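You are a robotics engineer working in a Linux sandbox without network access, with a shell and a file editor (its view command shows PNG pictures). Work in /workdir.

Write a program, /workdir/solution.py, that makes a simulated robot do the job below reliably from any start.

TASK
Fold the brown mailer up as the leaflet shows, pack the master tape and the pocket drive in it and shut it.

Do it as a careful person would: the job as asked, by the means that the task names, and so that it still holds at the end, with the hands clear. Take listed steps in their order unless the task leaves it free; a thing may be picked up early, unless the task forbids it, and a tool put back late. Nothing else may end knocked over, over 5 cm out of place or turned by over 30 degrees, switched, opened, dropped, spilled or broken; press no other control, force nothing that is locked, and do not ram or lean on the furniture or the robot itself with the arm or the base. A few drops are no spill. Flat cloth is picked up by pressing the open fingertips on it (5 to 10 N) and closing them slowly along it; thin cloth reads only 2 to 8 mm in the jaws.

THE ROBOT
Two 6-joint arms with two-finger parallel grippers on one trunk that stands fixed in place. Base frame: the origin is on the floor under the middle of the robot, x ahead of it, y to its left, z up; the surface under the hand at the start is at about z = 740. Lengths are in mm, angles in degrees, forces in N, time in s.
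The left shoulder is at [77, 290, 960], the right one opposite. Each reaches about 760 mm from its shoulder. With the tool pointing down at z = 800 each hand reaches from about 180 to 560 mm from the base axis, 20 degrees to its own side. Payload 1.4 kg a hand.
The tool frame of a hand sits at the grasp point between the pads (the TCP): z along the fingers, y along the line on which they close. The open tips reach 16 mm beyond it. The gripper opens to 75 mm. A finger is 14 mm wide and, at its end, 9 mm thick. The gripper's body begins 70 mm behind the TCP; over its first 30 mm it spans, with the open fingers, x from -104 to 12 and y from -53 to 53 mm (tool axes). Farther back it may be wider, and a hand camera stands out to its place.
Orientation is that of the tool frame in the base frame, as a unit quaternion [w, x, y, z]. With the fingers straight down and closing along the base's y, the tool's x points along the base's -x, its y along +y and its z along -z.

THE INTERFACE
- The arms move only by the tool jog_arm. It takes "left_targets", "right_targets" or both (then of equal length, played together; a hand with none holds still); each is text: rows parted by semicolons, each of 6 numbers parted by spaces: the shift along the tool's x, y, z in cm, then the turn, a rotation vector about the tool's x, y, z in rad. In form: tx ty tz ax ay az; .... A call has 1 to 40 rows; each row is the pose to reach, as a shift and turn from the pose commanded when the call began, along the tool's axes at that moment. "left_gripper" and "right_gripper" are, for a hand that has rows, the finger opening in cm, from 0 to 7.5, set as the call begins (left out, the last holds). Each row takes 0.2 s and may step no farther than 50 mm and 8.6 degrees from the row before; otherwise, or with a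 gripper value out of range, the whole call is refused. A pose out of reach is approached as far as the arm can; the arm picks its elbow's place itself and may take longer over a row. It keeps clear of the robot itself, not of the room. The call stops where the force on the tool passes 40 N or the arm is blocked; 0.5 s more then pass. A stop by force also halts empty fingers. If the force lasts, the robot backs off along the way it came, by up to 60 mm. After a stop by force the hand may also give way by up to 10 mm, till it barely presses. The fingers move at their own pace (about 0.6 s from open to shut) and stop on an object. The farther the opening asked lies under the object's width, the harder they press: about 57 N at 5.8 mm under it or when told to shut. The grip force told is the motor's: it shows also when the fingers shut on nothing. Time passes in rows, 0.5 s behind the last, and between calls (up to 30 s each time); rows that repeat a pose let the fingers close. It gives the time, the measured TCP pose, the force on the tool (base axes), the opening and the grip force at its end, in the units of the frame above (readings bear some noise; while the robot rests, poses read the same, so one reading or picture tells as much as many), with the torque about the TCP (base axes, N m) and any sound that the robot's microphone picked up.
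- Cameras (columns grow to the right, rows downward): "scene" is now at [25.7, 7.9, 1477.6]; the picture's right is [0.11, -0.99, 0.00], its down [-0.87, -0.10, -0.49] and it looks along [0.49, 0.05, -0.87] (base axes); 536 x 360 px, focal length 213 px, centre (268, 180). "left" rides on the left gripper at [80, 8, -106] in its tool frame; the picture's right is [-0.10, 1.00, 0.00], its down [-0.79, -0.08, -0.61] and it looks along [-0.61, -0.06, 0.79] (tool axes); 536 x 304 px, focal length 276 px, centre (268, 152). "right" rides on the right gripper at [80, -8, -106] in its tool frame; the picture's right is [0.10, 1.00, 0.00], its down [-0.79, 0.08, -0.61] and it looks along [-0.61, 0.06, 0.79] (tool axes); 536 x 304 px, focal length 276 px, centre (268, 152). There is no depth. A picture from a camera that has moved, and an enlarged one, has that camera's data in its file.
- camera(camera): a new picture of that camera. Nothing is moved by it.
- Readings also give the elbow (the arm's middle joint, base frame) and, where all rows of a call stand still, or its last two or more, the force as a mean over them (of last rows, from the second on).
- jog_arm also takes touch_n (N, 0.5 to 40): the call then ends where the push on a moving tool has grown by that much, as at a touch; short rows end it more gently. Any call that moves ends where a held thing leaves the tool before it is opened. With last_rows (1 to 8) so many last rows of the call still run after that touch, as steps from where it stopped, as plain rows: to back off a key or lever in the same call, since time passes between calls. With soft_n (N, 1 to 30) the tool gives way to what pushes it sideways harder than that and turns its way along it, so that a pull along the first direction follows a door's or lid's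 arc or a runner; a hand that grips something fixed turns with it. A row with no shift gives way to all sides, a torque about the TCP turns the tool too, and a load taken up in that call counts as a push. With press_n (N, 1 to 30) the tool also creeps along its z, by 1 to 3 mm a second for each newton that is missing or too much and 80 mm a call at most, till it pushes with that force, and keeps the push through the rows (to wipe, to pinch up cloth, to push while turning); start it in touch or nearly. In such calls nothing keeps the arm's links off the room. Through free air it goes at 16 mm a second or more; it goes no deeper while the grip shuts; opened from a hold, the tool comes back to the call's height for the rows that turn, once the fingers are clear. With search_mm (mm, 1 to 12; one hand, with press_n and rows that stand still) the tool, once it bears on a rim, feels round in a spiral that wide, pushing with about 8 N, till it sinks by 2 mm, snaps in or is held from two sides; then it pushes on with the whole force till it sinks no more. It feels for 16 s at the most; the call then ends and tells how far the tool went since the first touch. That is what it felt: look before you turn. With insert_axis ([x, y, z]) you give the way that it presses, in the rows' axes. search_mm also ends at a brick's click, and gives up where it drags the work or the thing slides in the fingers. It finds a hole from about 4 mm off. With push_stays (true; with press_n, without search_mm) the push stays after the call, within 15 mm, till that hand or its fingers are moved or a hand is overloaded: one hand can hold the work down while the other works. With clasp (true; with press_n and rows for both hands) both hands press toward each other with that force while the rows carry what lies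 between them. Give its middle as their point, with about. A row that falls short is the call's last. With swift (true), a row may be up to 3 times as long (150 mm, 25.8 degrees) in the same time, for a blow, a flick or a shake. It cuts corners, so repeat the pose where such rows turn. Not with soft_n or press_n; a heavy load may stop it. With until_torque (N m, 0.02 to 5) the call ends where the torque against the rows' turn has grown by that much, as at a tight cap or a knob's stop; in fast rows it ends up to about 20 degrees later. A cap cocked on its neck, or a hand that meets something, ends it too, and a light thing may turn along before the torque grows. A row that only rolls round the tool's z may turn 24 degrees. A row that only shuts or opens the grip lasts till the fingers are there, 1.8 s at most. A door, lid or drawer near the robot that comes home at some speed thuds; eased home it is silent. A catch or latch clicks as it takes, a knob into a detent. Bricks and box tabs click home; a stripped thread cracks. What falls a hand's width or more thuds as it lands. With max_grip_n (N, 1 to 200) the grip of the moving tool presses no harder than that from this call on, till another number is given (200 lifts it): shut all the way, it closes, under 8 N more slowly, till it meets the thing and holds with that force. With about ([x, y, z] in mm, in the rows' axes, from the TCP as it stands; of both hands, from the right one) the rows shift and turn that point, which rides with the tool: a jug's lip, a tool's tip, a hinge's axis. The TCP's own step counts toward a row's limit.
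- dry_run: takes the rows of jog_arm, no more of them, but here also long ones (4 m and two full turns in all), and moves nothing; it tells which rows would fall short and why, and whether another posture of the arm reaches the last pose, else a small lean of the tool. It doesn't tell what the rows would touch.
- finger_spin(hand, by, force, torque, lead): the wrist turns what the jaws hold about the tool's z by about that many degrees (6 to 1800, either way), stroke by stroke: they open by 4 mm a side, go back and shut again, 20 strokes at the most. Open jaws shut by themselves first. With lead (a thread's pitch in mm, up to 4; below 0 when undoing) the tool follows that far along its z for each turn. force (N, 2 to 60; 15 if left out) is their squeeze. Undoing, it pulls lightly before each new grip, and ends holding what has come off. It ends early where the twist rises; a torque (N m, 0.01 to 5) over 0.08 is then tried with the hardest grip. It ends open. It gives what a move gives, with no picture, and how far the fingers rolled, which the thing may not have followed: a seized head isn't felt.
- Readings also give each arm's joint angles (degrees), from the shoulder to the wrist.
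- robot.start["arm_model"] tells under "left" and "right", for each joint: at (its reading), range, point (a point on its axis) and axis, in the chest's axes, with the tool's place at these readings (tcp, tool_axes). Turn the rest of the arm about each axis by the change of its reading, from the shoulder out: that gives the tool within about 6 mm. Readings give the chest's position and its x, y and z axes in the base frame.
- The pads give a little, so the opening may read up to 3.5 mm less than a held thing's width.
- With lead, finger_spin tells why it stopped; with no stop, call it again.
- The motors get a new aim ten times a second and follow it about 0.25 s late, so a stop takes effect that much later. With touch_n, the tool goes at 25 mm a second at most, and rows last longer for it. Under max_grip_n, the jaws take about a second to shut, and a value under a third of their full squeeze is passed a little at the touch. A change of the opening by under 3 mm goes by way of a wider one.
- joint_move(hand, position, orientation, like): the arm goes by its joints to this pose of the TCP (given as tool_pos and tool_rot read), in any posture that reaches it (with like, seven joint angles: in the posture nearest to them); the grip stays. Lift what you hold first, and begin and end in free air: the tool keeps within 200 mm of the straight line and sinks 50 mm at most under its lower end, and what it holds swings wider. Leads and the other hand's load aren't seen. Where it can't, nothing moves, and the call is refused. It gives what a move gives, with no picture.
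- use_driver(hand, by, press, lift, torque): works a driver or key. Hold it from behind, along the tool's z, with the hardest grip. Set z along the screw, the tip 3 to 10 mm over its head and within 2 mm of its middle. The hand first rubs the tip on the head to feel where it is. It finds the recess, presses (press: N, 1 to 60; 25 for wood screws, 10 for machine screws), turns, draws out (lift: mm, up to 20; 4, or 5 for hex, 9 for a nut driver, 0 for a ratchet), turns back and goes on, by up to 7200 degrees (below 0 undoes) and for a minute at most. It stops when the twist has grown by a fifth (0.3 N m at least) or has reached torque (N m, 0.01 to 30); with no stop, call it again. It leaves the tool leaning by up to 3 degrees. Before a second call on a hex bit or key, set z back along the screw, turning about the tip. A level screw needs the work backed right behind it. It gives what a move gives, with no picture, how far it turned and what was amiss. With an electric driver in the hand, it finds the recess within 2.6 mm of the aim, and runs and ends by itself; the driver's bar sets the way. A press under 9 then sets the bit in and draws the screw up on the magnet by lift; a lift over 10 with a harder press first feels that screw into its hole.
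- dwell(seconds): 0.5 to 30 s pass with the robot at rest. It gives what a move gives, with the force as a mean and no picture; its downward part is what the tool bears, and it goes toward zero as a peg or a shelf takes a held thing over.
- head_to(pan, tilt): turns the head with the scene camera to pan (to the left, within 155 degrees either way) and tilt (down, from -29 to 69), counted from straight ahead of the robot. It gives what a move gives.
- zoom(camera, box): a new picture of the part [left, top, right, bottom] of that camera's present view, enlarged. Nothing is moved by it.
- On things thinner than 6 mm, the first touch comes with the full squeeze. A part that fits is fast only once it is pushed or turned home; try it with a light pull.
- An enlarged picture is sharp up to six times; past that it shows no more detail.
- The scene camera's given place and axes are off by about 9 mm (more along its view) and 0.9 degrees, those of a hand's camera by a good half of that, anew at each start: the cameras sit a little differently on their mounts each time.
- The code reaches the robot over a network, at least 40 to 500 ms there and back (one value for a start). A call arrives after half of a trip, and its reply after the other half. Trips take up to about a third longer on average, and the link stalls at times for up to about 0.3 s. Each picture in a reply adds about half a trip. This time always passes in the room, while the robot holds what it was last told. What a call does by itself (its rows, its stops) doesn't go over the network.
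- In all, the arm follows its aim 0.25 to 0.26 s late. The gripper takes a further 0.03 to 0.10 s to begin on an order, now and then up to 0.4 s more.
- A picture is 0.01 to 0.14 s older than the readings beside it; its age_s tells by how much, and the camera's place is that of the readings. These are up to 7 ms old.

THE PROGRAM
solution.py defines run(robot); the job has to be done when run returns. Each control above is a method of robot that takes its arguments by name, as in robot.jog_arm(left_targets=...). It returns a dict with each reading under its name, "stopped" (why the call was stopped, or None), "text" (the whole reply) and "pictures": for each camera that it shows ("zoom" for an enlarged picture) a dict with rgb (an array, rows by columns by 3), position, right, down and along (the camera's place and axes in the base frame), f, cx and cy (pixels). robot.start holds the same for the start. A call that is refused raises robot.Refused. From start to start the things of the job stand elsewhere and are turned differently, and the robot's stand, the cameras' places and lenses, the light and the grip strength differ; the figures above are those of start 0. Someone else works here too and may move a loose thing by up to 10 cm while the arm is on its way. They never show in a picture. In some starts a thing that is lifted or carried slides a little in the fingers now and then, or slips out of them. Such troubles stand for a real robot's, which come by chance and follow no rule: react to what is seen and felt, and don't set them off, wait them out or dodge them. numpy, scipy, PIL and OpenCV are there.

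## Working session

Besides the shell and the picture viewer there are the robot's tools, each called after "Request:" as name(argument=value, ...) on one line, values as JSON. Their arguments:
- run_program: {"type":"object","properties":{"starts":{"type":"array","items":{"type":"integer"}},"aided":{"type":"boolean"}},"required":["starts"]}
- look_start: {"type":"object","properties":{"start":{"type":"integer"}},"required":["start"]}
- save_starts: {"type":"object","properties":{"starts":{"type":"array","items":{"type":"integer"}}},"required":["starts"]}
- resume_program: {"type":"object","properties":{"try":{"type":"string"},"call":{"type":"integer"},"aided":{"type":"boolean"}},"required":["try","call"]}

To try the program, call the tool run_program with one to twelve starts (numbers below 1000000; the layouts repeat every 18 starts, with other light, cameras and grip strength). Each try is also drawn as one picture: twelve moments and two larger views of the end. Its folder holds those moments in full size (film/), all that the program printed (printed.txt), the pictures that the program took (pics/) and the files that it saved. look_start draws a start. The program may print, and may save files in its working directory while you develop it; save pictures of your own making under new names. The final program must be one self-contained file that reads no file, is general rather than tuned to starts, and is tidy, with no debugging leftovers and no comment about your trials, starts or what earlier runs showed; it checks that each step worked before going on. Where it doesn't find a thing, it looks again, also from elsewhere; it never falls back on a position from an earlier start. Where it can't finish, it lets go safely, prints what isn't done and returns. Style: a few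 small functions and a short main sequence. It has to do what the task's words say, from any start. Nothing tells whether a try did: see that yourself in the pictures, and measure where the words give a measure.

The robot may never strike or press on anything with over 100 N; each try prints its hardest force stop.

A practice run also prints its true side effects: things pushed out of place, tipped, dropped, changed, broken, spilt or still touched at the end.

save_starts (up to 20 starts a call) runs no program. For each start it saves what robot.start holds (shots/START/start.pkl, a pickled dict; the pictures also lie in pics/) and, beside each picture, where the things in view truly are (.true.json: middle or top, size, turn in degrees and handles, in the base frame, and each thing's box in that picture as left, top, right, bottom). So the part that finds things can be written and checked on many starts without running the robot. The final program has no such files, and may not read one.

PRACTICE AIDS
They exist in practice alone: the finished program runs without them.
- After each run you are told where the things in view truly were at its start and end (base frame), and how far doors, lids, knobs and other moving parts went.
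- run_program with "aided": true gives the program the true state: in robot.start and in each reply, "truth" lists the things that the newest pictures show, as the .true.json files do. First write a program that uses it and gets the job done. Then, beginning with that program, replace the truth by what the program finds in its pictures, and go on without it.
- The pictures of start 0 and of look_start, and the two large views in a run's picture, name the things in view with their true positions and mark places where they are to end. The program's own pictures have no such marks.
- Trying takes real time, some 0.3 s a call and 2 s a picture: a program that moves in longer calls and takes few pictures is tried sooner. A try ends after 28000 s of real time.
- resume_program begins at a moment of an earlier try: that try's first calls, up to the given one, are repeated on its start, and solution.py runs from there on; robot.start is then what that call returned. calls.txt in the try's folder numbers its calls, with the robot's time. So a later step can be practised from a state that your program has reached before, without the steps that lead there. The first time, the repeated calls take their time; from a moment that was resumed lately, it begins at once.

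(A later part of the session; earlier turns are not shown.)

View /workdir/pics/s.png

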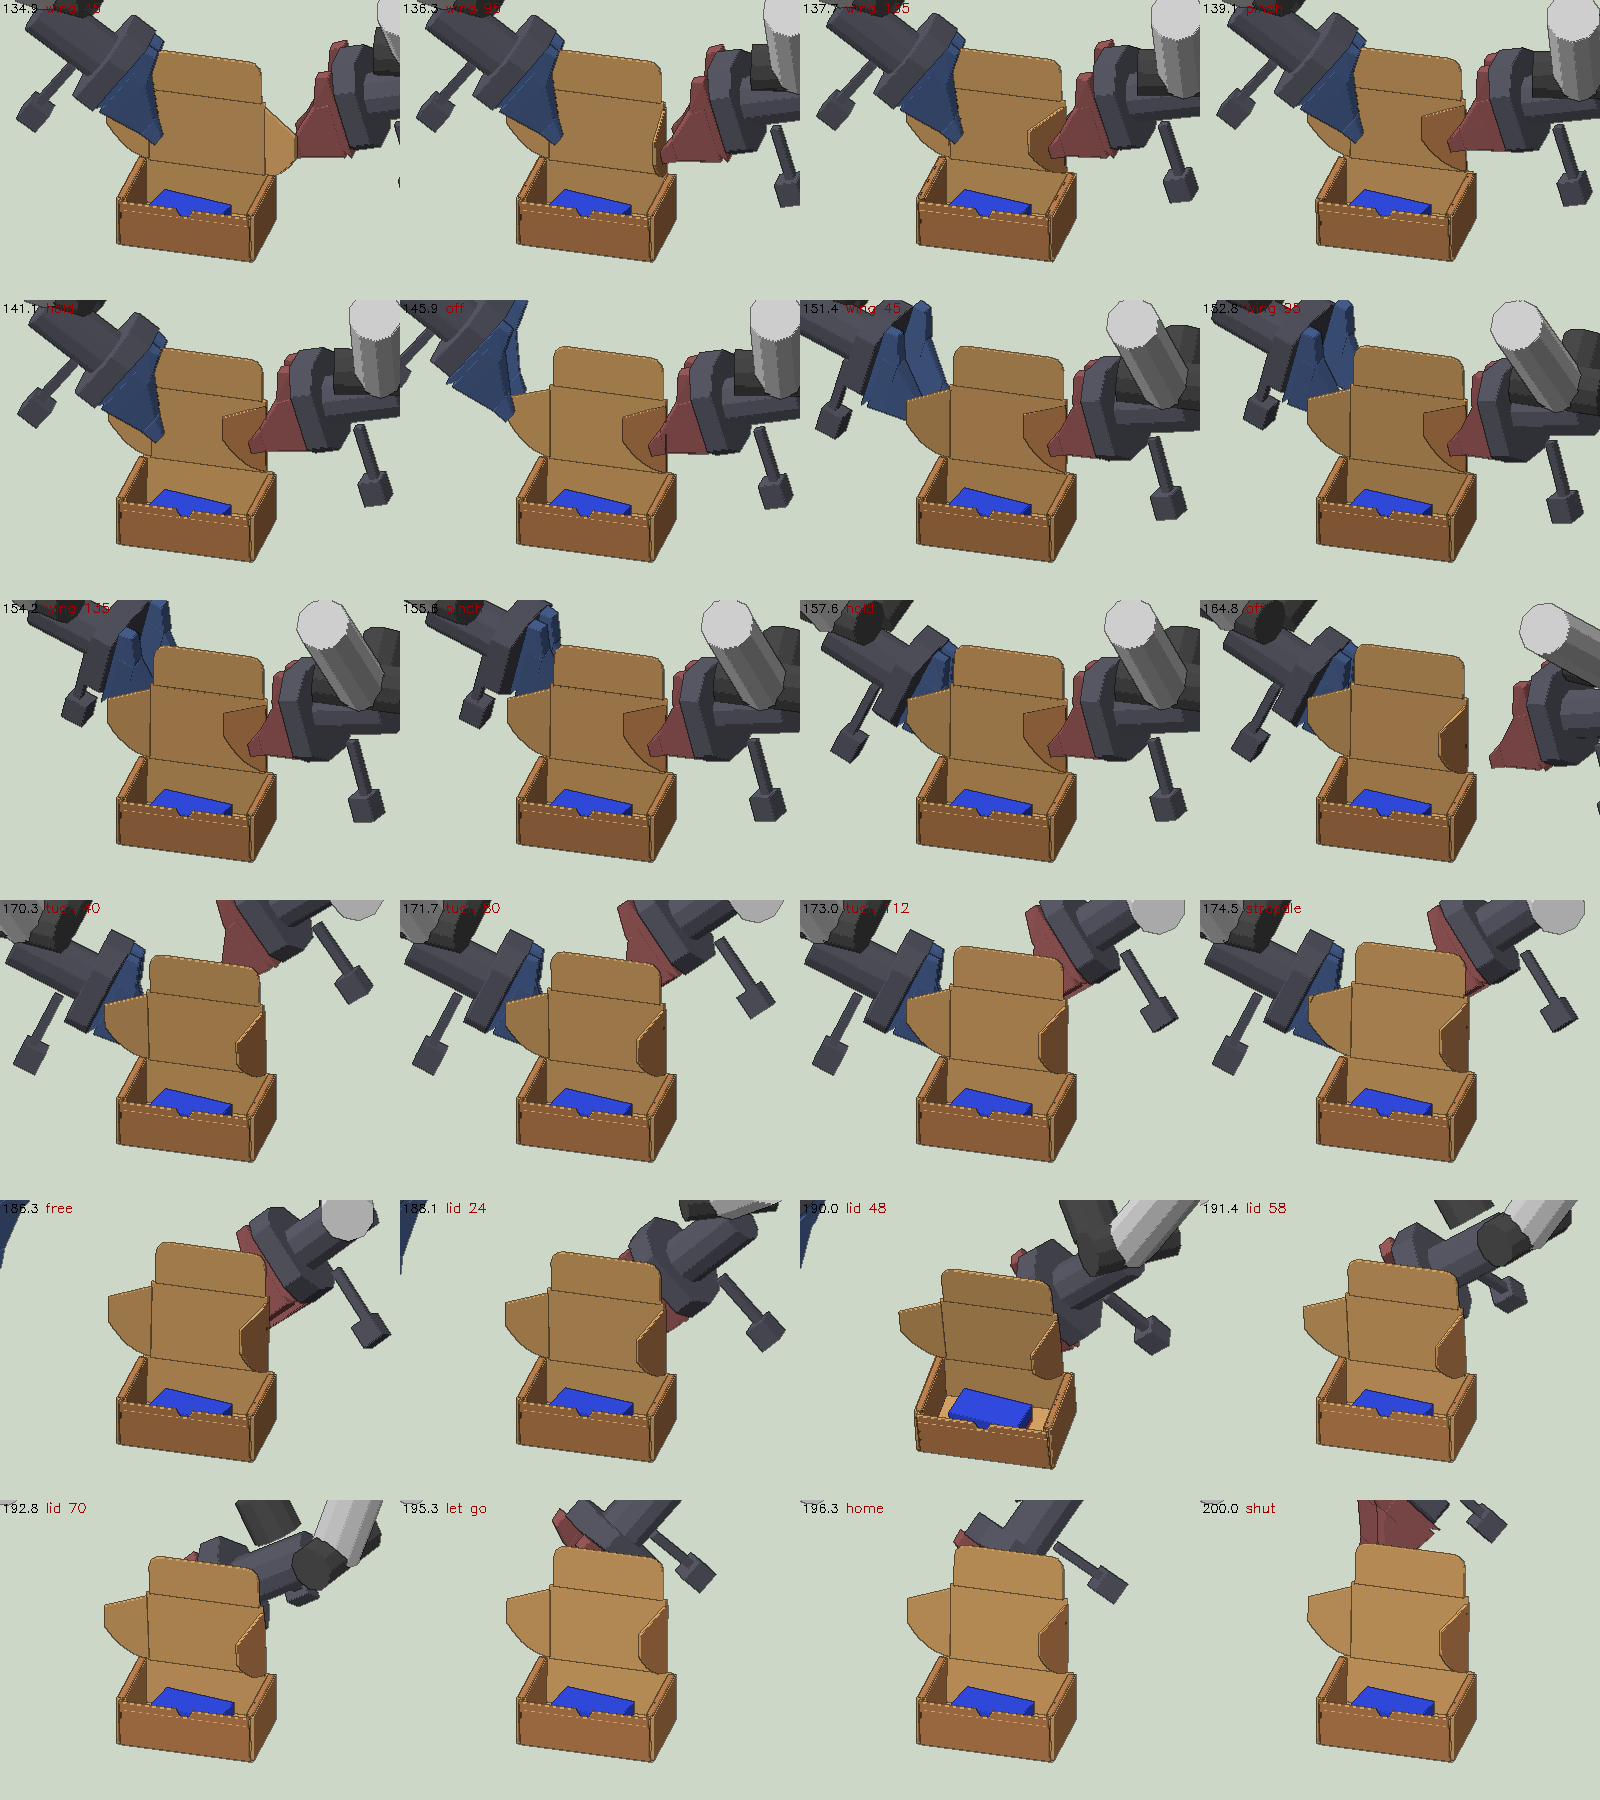

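```bash
cd /workdir && ls src dev loc && wc -l src/*.py
```

```text
dev:
build.sh
e1.py
e10.py
e2.py
e3.py
e4.py
e5.py
e6.py
e7.py
e8.py
e9.py
kin.py
log.sh
m1.py
m10.py
m11.py
m12.py
m13.py
m14.py
m15.py
m2.py
m3.py
m4.py
m5.py
m6.py
m7.py
m8.py
m9.py
mk.sh
model.py
mot.py
names.py
pk.py
sheet.py
src_v1
t1.py
t2.py
t3.py
t4.py
t5.py
t6.py
top.py
true_poses.json
v.py
v1.py
v2.py
v3.py
v4.py
v5.py
v6.py
v7.py
v8.py
v9.py
vh.py

loc:
a1.py
a2.py
a3.py
back.pkl
back1.pkl
body.pkl
c1.py
c2.py
c3.py
clear.py
ears.pkl
earsleft.pkl
earsright.pkl
front.pkl
g1.py
g2.py
g3.py
g4.py
guard.py
h.py
held.pkl
mk_ears.py
one.pkl
packed.pkl
sim.py
square.pkl
t0.py
t1.py
t2.py
tmp.pkl
tray.pkl
tuck.pkl
two.pkl
wings.pkl

src:
a_core.py
b_model.py
c_see.py
m_job.py
o_items.py
o_place.py
p_fold.py
p_lid.py
x_dev.py
  257 src/a_core.py
   92 src/b_model.py
  160 src/c_see.py
  214 src/m_job.py
   61 src/o_items.py
   69 src/o_place.py
  265 src/p_fold.py
   78 src/p_lid.py
  112 src/x_dev.py
 1308 total
```

```bash
cd /workdir && cat src/a_core.py
```

```text
"""Fold the brown mailer, pack the master tape and the pocket drive, and shut it.

Lengths are in mm, angles in degrees and forces in N. The mailer's frame has its origin on the table
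under the middle of its floor, X along its length, Y toward the lid and Z up. A side is +1 (right) or -1.
"""
import re

import cv2
import numpy as np
from scipy.spatial.transform import Rotation

X, Y, Z = np.eye(3)
NAME = {1: 'right', -1: 'left'}
STIFFNESS = np.array([80, 80, 80, 10, 10, 10.])  # of the joints, N m per rad
FLEX = .055  # a loaded link gives way by this share of its joint's trail, and the readings don't show it
CUBE = np.mgrid[-1:2:2, -1:2:2, -1:2:2].reshape(3, -1).T
JOINTS = [0, 1, 3, 4, 5, 6]  # the third of the seven readings is no real joint
TIP = 16.  # the fingertips lie this far beyond the TCP


class Failed(Exception):
    """A step did not work and can't be put right."""


def vec(*values):
    return np.array(values, float)


def turn(axis, degrees=None):
    """The rotation about an axis, or the one given by a rotation vector in rad."""
    axis = np.asarray(axis, float)
    return cv2.Rodrigues(axis if degrees is None else axis * np.radians(degrees))[0]


def rotvec(R):
    return Rotation.from_matrix(R).as_rotvec()


def wrap(degrees):
    return (degrees + 180) % 360 - 180


def sin(degrees):
    return np.sin(np.radians(degrees))


def cos(degrees):
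    return np.cos(np.radians(degrees))


def hand(side, out=0, near=0, roll=0):
    """A hand pointing down with its camera toward the mailer's front, then rolled (camera outward)
    and leant outward and toward the front."""
    lean = turn(np.radians([near, side * out, 0]))
    return lean @ turn(Z, side * roll) @ np.array([-Y, -X, -Z]).T


class Frame:
    """A place and a rotation."""

    def __init__(self, p=(0, 0, 0), R=np.eye(3)):
        self.p, self.R = np.array(p, float), np.array(R, float)

    def __call__(self, points):
        return np.asarray(points, float) @ self.R.T + self.p

    def __matmul__(self, other):
        return Frame(self(other.p), self.R @ other.R)

    def inverse(self):
        return Frame(-self.R.T @ self.p, self.R.T)

    def toward(self, other, share):
        return Frame(self.p + (other.p - self.p) * share, self.R @ turn(rotvec(self.R.T @ other.R) * share))

    def gap(self, other):
        return np.linalg.norm(self.p - other.p), np.degrees(np.linalg.norm(rotvec(self.R.T @ other.R)))

    @property
    def yaw(self):
        return np.degrees(np.arctan2(self.R[1, 0], self.R[0, 0]))


class Arm:
    """One arm's kinematics. Its poses are those of the point between the fingertips."""

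    def __init__(self, side, reading, model):
        self.side, self.name = side, NAME[side]
        chest = Frame(reading['chest position'], np.array(reading['chest axes']).T)
        self.at = np.radians(model['at'])[JOINTS]
        self.limits = np.radians(np.add(model['range'], (.5, -.5)))[JOINTS].T
        self.points = chest(model['point'])[JOINTS]
        axes = (np.array(model['axis']) @ chest.R.T)[JOINTS]
        self.axes = axes / np.linalg.norm(axes, axis=1)[:, None]
        tool = Rotation.from_matrix(np.array(model['tool_axes']).T).as_matrix()
        self.home = chest @ Frame(model['tcp'], tool) @ Frame(TIP * Z)
        self.offset = np.zeros(6)  # from the joints' readings to their true angles
        self.shift = np.zeros(3)  # from where the arm is told to stand to where it does
        self.mount = Frame()  # from where the hand's camera is told to sit to where it does
        self.read(reading)
        self.settle()

    def read(self, reading):
        w, x, y, z = reading[self.name + '_tool_rot']
        self.pose = Frame(reading[self.name + '_tool_pos'], Rotation.from_quat([x, y, z, w]).as_matrix()) @ Frame(TIP * Z)
        self.q = self.solve(self.pose, np.radians(reading[self.name + '_joint angles'])[JOINTS])[0]
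        self.opening = reading[self.name + '_opening']

    def settle(self):
        """Takes the present pose as what the motors were last told."""
        self.sent = self.pose
        self.aim, self.push = self.true_pose(), np.zeros(3)

    def links(self, q):
        """The pose at these joint angles, and a point and the axis of each joint."""
        link, points, axes = Frame(), [], []
        for point, axis, angle in zip(self.points, self.axes, q - self.at):
            points.append(link(point))
            axes.append(link.R @ axis)
            R = turn(axis * angle)
            link = link @ Frame(point - R @ point, R)
        return link @ self.home, np.array(points), np.array(axes)

    def forward(self, q):
        """The pose and the Jacobian at these joint angles."""
        pose, points, axes = self.links(q)
        return pose, np.vstack([np.cross(axes, pose.p - points).T, axes.T])

    def solve(self, pose, q):
        """The joint angles near q for a pose, and by how much they miss it."""
        weight = vec(1, 1, 1, 200, 200, 200)
        for _ in range(40):
            now, J = self.forward(q)
            miss = weight * np.r_[pose.p - now.p, rotvec(pose.R @ now.R.T)]
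            if np.linalg.norm(miss) < .05:
                break
            J = J * weight[:, None]
            step = np.linalg.solve(J.T @ J + 25 * np.eye(6), J.T @ miss)
            q = np.clip(q + step * min(1, .5 / np.abs(step).max()), *self.limits)
        return q, np.linalg.norm(miss)

    def loaded(self, pose, push, q):
        """What to tell the soft joints so that they push with a force at a true pose."""
        q, miss = self.solve(Frame(-self.shift) @ pose, q)
        trail = self.forward(q)[1][:3].T @ push / 1000 / STIFFNESS
        return self.links(np.clip(q - self.offset + (1 + FLEX) * trail, *self.limits))[0], q, miss

    def trail(self):
        return self.solve(self.sent, self.q)[0] - self.q

    def force(self):
        """The force with which the fingertips push, from how far the joints trail."""
        weight = vec(1, 1, 1, 6, 6, 6)
        lever = self.forward(self.q)[1][:3].T * weight[:, None] / 1000
        return np.linalg.lstsq(lever, STIFFNESS * self.trail() * weight, rcond=None)[0]

    def true_pose(self):
        return Frame(self.shift) @ self.links(self.q + self.offset - FLEX * self.trail())[0]

    def fingers(self):
        """Points whose hulls cover the fingers and the palm."""
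        pose = self.true_pose()
        corners = (7, -6, 8), (7, 8, 8), (-12, -6, 6), (-12, 8, 6), (16, -6, -75), (16, 32, -75), (-70, -6, -60), (-70, 32, -60)
        return [pose([(x, side * (self.opening / 2 + y), z) for x, y, z in corners]) for side in NAME] \
            + [pose((-45, 0, -88) + CUBE * (60, 75, 12))]

    def parts(self):
        """Points whose hulls cover the whole arm."""
        pose, joints = self.true_pose(), self.links(self.q + self.offset)[1] + self.shift
        rods = [(joints[1], joints[2], 48), (joints[2], joints[3], 40), (joints[3], joints[4], 48),
                (joints[4], pose((-44, 0, -120)), 36), (pose((0, 0, -135)), pose((85, 0, -128)), 18)]
        return self.fingers() + [np.r_[a + CUBE * radius, b + CUBE * radius] for a, b, radius in rods]


def at(point, R, push=(0, 0, 0)):
    """A waypoint: where the fingertips go, how the hand stands and with what force it pushes."""
    return Frame(point, R), np.array(push, float)


class Hands:
    """Moves both arms along waypoints."""

    def __init__(self, robot):
        self.robot = robot
        self.arm = {side: Arm(side, robot.start, robot.start['arm_model'][name]) for side, name in NAME.items()}
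        self.clicks = 0
        self.lost = True  # whether the motors' aim may differ from what they were last told

    def note(self, reply):
        if 'left_tool_pos' in reply:
            for arm in self.arm.values():
                arm.read(reply)
        self.clicks += 'click' in reply['text']
        return reply

    def plan(self, arm, way, frame, speed):
        """Rows (told pose, meant pose, force) through the waypoints."""
        rows, q, last, last_push, told = [], arm.q, arm.aim, arm.push, arm.sent
        for pose, push in way:
            pose, push = frame @ pose, frame.R @ push
            shift, angle = last.gap(pose)
            count = max(shift / (speed / 5), angle / 6.5, np.linalg.norm(push - last_push) / 5, .1)
            for share in np.linspace(0, 1, int(np.ceil(count)) + 1)[1:]:
                meant, force = last.toward(pose, share), last_push + (push - last_push) * share
                before, (target, q, miss) = q, arm.loaded(meant, force, q)
                self.check(arm, q, miss)
                shift, angle = told.gap(target)
                parts = int(max(shift / 42, angle / 8, np.abs(q - before).max() / .16)) + 1
                rows += [(told.toward(target, (i + 1) / parts), meant, force) for i in range(parts)]
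                told = target
            last, last_push = pose, push
        return rows

    def check(self, arm, q, miss):
        if miss > 60:
            raise Failed('a pose is out of reach of the %s hand' % arm.name)

    def move(self, ways, frame=Frame(), speed=100, grip=None, **options):
        """Takes the hands through their waypoints together."""
        rows = {side: self.plan(self.arm[side], way, frame, speed) for side, way in ways.items()}
        count = max(len(r) for r in rows.values())
        rows = {side: [r[i * len(r) // count] for i in range(count)] for side, r in rows.items()}
        for first in range(0, count, 40):
            call = dict(options)
            for side in rows:
                arm = self.arm[side]
                steps = [(arm.sent @ Frame(-TIP * Z)).inverse() @ row[0] @ Frame(-TIP * Z) for row in rows[side][first:first + 40]]
                call[arm.name + '_targets'] = '; '.join('%.3f %.3f %.3f %.5f %.5f %.5f' % (*s.p / 10, *rotvec(s.R)) for s in steps)
                if grip is not None:
                    call[arm.name + '_gripper'] = float(np.clip(grip, 0, 75)) / 10
            reply = self.note(self.robot.jog_arm(**call))
            short = max(map(float, re.findall(r'short by ([\d.]+) mm', reply['text'])), default=0)
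            self.lost |= bool(reply['stopped']) or short > 0
            if reply['stopped'] or short > 6:
                for arm in self.arm.values():
                    arm.settle()
                raise Failed('a move was cut short')
            for side in rows:
                arm = self.arm[side]
                arm.sent, arm.aim, arm.push = rows[side][first:first + 40][-1]

    def grip(self, side, opening):
        """Opens or shuts the fingers while the hand stands still, and gives the opening that they come to."""
        self.note(self.robot.jog_arm(**{NAME[side] + '_targets': '0 0 0 0 0 0', NAME[side] + '_gripper': opening / 10}))
        return self.arm[side].opening

    def dwell(self, seconds):
        self.note(self.robot.dwell(seconds=seconds))

    def recover(self):
        """Tells both arms anew where to be, in the base frame. They must be in free air."""
        for arm in self.arm.values() if self.lost else ():
            tcp = arm.sent @ Frame(-TIP * Z)
            x, y, z, w = Rotation.from_matrix(tcp.R).as_quat().tolist()
            like = np.insert(np.degrees(arm.q), 2, 0).tolist()
            self.note(self.robot.joint_move(hand=arm.name, position=tcp.p.tolist(), orientation=[w, x, y, z], like=like))
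        self.lost = False
```

```bash
cd /workdir && cat src/p_fold.py
```

```text
def hold(job, side, point, R, push=(0, 0, -18), grip=0):
    """Presses fingertips on the card."""
    point = vec(*point, 5)
    job.go(side, at(point + 85 * Z, R), at(point + 14 * Z, R), speed=220, grip=grip)
    job.go(side, at(point - 4 * Z, R), speed=60)
    job.go(side, at(job.now(side).p, R, push))


def grip_panel(job, side, name, point, R, force):
    """Grips a panel where it would be if it stood upright, sets it so and presses the mailer on the table by it."""
    upright = Frame(point, R)
    now = panel_frames(job.angle)[name] @ panel_frames({'front wall': 91, 'back wall': 91})[name].inverse() @ upright
    rolled = R @ turn(rotvec(R.T @ now.R) * (.3, 1, 1))  # the arm can't follow the whole slant of the lid
    job.go(side, at(now(-95 * Z), rolled), speed=220, grip=56)
    job.go(side, at(now.p, rolled), speed=100)
    job.gripping.add(side)
    if not 1 < job.hands.grip(side, 0) < 8:
        raise Failed('the fingers missed the ' + name)
    job.go(side, at(upright.p + (job.now(side).p - now.p) * (1, 0, 1), R, -force * Z / 2), speed=50)
    job.go(side, at(job.now(side).p, R, -force * Z))


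def grip_front(job, side, x=48, out=30, force=16):
    grip_panel(job, side, 'front wall', (side * x, -51, 35), hand(side, out, -1, 90), force)


def grip_lid(job, side):
    grip_panel(job, side, 'lid', (side * 57, 50, 91), hand(side, 55, 1, 90), 15)


def lift_off(job, *sides, height=110):
    for side in job.gripping & set(sides):
        job.go(side, at(job.now(side).p, job.now(side).R))
        job.hands.grip(side, 45)
        job.go(side, at(job.now(side)(-70 * Z), job.now(side).R), speed=150)
        job.gripping.remove(side)
    now = {side: job.now(side) for side in sides}
    job.both({side: [at(pose.p, pose.R), at(pose(-max(0, height - pose.p[2]) * Z), pose.R)] for side, pose in now.items()}, speed=200)


def attempt(job, step, unsure, done, tries=6):
    """Repeats a step till the picture shows that it has worked."""
    for _ in range(tries):
        if done():
            return
        try:
            step(job)
        except Failed as trouble:
            report(job, 'FAILED %s' % trouble, '', 1, -1)
        lift_off(job, *NAME)
        make_way(job, *NAME)
        report(job, 'away')
        look(job, unsure)
    if not done():
        raise Failed('the %s did not fold' % ' and the '.join(unsure))


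class Flap:
    """A wall of the mailer, and the point of an edge by which a hand raises it."""

    def __init__(self, name, side, pivot, edge, moment):
        self.name, self.side = name, side
        self.pivot = vec(*pivot, 1.5)
        self.radius = np.linalg.norm(vec(*edge, 1.5) - self.pivot)
        self.out = (vec(*edge, 1.5) - self.pivot) / self.radius
        self.force = moment / self.radius

    def along(self, angle):
        return self.out * cos(angle) + Z * sin(angle)

    def normal(self, angle):
        return Z * cos(angle) - self.out * sin(angle)

    def edge(self, angle):
        return self.pivot + self.radius * self.along(angle)

    def behind(self, angle, overlap):
        """Where the fingertips are when they lie against the flap, so far below its edge."""
        point = self.edge(angle) - overlap * self.along(max(angle, 90)) + 8 * self.out
        return np.maximum(point, (-np.inf, -np.inf, 3))


def break_crease(job, flap, R, top, squeeze, slant=(0, 0, 0)):
    """Slides the shut fingers over the table against the edge of a flat wall and lifts it by friction."""
    side, out = flap.side, flap.out
    beside = flap.edge(0) + 12 * out + 3 * Z
    job.go(side, at(beside + 70 * Z, R), at(beside + 10 * Z, R), speed=220, grip=0)
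    job.go(side, at(beside - 6 * Z, R), at(beside - 6 * Z, R, -3.5 * Z), speed=40)
    start = job.now(side).p - 4 * out
    job.go(side, *[at(start, R, -share * min(squeeze[1][0], 7.5) * (out + slant) - 3.5 * Z) for share in np.linspace(.3, 1, 8)])
    offset = job.now(side).p - flap.edge(0)
    report(job, 'touch', ini(flap.name), side, -side)
    if abs(offset @ out - 7) > 9:
        raise Failed('the fingers missed the edge of the ' + flap.name)
    way = [at(flap.edge(a) + offset, R, flap.force * min(1, a / 8) * flap.normal(a) - np.interp(a, *squeeze) * (flap.along(a) + slant))
           for a in (0, 3, *np.arange(top, 6, -10)[::-1])]
    job.go(side, *way, speed=flap.radius * .8)
    report(job, 'lift', ini(flap.name), side, -side)
    job.go(side, at(job.now(side).p + 8 * out, R), at(flap.edge(top / 2) + 25 * out + 12 * Z, R), speed=150)


def push_over(job, flap, R, top, overlap, seconds, last=1):
    """Gets behind a wall that has begun to rise, pushes it on to the top angle and holds it there."""
    side, start = flap.side, job.angle[flap.name]
    first = flap.behind(start, overlap) + 14 * flap.out
    job.go(side, at(first + 10 * flap.out + (overlap + 20) * Z, R), at(first, R), speed=220, grip=0)
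    way = [at(flap.behind(a, overlap), R, flap.force * np.interp(a, [start, start + 12], [0, 1])
              * (np.interp(a, [start, start * 1.5 + 25], [0, 1]) * flap.normal(a) - np.interp(a, [35, 50, 80], [.8, .6, 0]) * flap.along(a)))
           for a in np.linspace(start, top, 14)]
    job.go(side, *way, at(flap.behind(top, overlap), R, last * flap.force * flap.normal(top)), speed=flap.radius)
    job.hands.dwell(seconds)
    report(job, 'over', ini(flap.name) + ' l llw', side, -side)
    job.go(side, *[at(flap.behind(a, overlap), R) for a in np.linspace(top - 10, 65, 6)], at(flap.behind(62, -25), R), speed=200)
    report(job, 'rest', ini(flap.name) + ' l llw', side, -side)


def raise_front(job):
    flap = Flap('front wall', 1, (26, -51.5), (26, -112.3), 265)
    if job.angle[flap.name] < 8:
        hold(job, -1, (0, 22), hand(-1, near=-33, roll=90), (0, -4, -18))
        break_crease(job, flap, hand(1, roll=-90), 50, ([15, 50], [8, 7.5]))
    else:
        hold(job, -1, (-10, 62), hand(-1, near=-33, roll=90), (0, -3, -15))
        push_over(job, flap, hand(1, near=15, roll=-90), 148, 13, 7, 2.8)


def raise_back(job):
    """The half-raised lid outweighs the floor and tips it, so its angle is measured with the floor held down."""
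    flap = Flap('back wall', -1, (-92, 51.5), (-92, 199), 265)
    if job.angle[flap.name] < 35:
        hold(job, 1, (-20, 5), hand(1, out=30, roll=60), (0, 3, -18))
        look(job, {flap.name: (0, 40)})
        for _ in range(3):
            if job.angle[flap.name] < 6:
                break_crease(job, flap, hand(-1, roll=71), 55, ([15, 50], [8, 5]), -.3 * X)
                make_way(job, -1)
                look(job, {flap.name: (0, 40)})
        lift_off(job, 1)
    if job.angle[flap.name] >= 6:
        hold(job, 1, (141, 0), hand(1, out=25, near=12), (0, 0, -18))
        push_over(job, Flap(flap.name, -1, (-84, 51.5), (-84, 201), 265), hand(-1, out=36, roll=85), 145, 18, 7, 1.3)


EAR_STANCES = {'back': ([0, 60, 100], [(42, -10, -25), (45, 10, -30), (45, 28, -30)]),
               'front': ([0, 60, 130], [(40, 18, 100), (45, 15, 90), (45, 8, 80)])}


def fold_ear(job, side, end):
    """Pushes an ear round low down, so that its wall stays upright."""
    name, toward = '%s %s ear' % (NAME[side], end), 1 if end == 'back' else -1

    def behind(angle, gap=10, radius=36, force=0):
        frame = panel_frames({**job.angle, name: angle})[name]
        knots, stances = EAR_STANCES[end]
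        R = hand(side, *(np.interp(angle, knots, column) for column in zip(*stances)))
        return at(frame((side * (80 + radius), toward * 65, -gap)), R, force * frame.R @ Z)
    start = job.angle[name]
    first = behind(start, 22, 85)[0]
    job.go(side, at(first.p + 70 * Z, first.R), at(first.p, first.R), behind(start, 22), speed=200, grip=0)
    job.go(side, *[behind(a, force=np.interp(a - start, [0, 15], [0, 3])) for a in np.linspace(start, 146, 14)], speed=45)
    job.hands.dwell(3)
    report(job, 'ear', ini(name) + ' fw bw', side, -side)
    last = behind(146)[0]
    job.go(side, behind(125), behind(110), at(behind(110)[0].p + (side * 45, 0, 70), last.R), speed=150)
    report(job, 'rest', ini(name) + ' fw bw', side, -side)


def fold_ears(job, side):
    grip_front(job, -side)
    report(job, 'grip', 'fw', -side)
    for end in ('back', 'front'):
        if job.angle['%s %s ear' % (NAME[side], end)] < 68:
            fold_ear(job, side, end)


def by_finger(side, point, R, opening, push=(0, 0, 0)):
    """The waypoint that puts the middle of one finger's tip on a point: the inner finger, or the front one if the hand is rolled."""
    return at(point + R @ (0, -side * (opening / 2 + 4), 4), R, push)


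def side_parts(side):
    return [NAME[side] + part for part in (' outer wall', ' wall top', ' inner wall')]


def strip_frame(side, outer, bend):
    return panel_frames(dict(zip(side_parts(side), (outer, bend / 2, bend / 2))))[side_parts(side)[2]]


def roll_over(job, side):
    """Pushes a half-raised side flap up, over the ears and down with one finger, while the other comes to lie outside."""
    out, opening, overlap = side * X, 62, 20
    names = ' '.join(map(ini, side_parts(side)))

    def behind(outer, bend, across=0., along=0., gap=5):
        frame, slope = strip_frame(side, outer, bend), outer + bend
        lean, near = np.interp(slope, [60, 130, 180, 240], [0, 15, 15, 0]), np.interp(slope, [40, 100], [0, 32])
        u = turn(-side * Y, max(slope, 90 - lean))
        point = frame((side * 209.5, np.interp(slope, [40, 120], [-20, -13]), -1.5)) - u @ (overlap * out + gap * Z)
        return by_finger(side, np.maximum(point, (-np.inf, -np.inf, 8)), hand(side, lean, near), opening, frame.R @ (across * Z - along * out))
    outer, top, inner = (job.angle[name] for name in side_parts(side))
    bend, first = top + inner, behind(outer, top + inner, gap=20)[0]
    job.go(side, at(first.p + 10 * out + 60 * Z, first.R), at(first.p, first.R), speed=220, grip=opening)
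    steps = [(o, bend + np.interp(o - outer, [0, 20], [0, 22]), np.interp(o - outer, [0, 15], [.5, 1.7]), np.interp(o + bend, [30, 70], [2, 0]))
             for o in np.linspace(outer, 90, 7)]
    steps += [(90, b, 3.3, np.interp(b, [90, 130], [0, -2])) for b in np.linspace(min(bend + 22, 130), 152, 9)[1:]]
    for i in range(0, len(steps), 3):
        job.go(side, *(behind(*step) for step in steps[i:i + 3]), speed=70)
        report(job, 'roll %d %d' % steps[i + 2][:2], names + ' fw bw l llw', side)


def latch(job, side):
    """Squeezes the double wall shut, then strokes the inner wall down with a light grip till its tab clicks into the slot."""
    names = ' '.join(map(ini, side_parts(side))) + ' fw bw'
    R, clicks = hand(side, 0, 32), job.hands.clicks
    job.go(side, *[at((side * 84, -10, 26), R, -6 * Z)] * 2, grip=46)
    job.go(side, at((side * 79, -10, job.now(side).p[2]), R))
    report(job, 'deep', names, side)
    for opening, force in (9, 14), (8.5, 18), (9.3, 14), (8, 24), (8.7, 20):
        if job.hands.grip(side, 0) > 11:
            report(job, 'jam', names, side)
            job.go(side, at(job.now(side).p, R, 4 * Z), at(job.now(side).p, R))
        report(job, 'shut', names, side)
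        if job.hands.clicks == clicks:
            job.hands.grip(side, 15)
            job.go(side, at((side * 80, -10, 40), R))
            job.hands.grip(side, opening)
            report(job, 'light', names, side)
            job.go(side, at((side * 80, -10, 30), R, -force * Z), speed=30)
            report(job, 'stroke', names, side)
            job.go(side, at(job.now(side).p, R))
        if job.hands.clicks > clicks:
            return True
    return False


def flatten_wing(job):
    """Pushes back the wing by which the back wall was raised, as it would stand in the side flap's way."""
    R = hand(-1, 35, 10, 90)
    job.go(-1, at((-135, 5, 150), R), at((-108, 12, 118), R), speed=200, grip=0)
    job.go(-1, at((-108, 60, 118), R, 2.5 * Y), speed=60)
    report(job, 'flatten', 'llw l bw', -1)
    job.go(-1, at((-108, 25, 118), R), at((-150, 5, 140), R), speed=150)
    report(job, 'flat', 'llw l bw', -1)


def fold_side(job, side):
    names = side_parts(side)
    grip_lid(job, -side); job.angle['back wall'] = 90
    report(job, 'held', 'fw bw l', -side)

    def end_height():
        return panel_frames(job.angle)[names[2]]((side * 209.5, 0, 0))[2]
    look(job, {'back wall': (60, 100)})
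    if side < 0 and VAR % 2:
        flatten_wing(job)
    for _ in range(2):
        if end_height() < 15:
            break_crease(job, Flap(names[0], side, (side * 83.3, -27), (side * 209.5, -27), 160), hand(side), 55, ([3, 15], [6, 3]))
            make_way(job, side)
            look(job, dict.fromkeys(names[:2], (0, 50)))
    if end_height() >= 15:
        roll_over(job, side)
        return latch(job, side)
```

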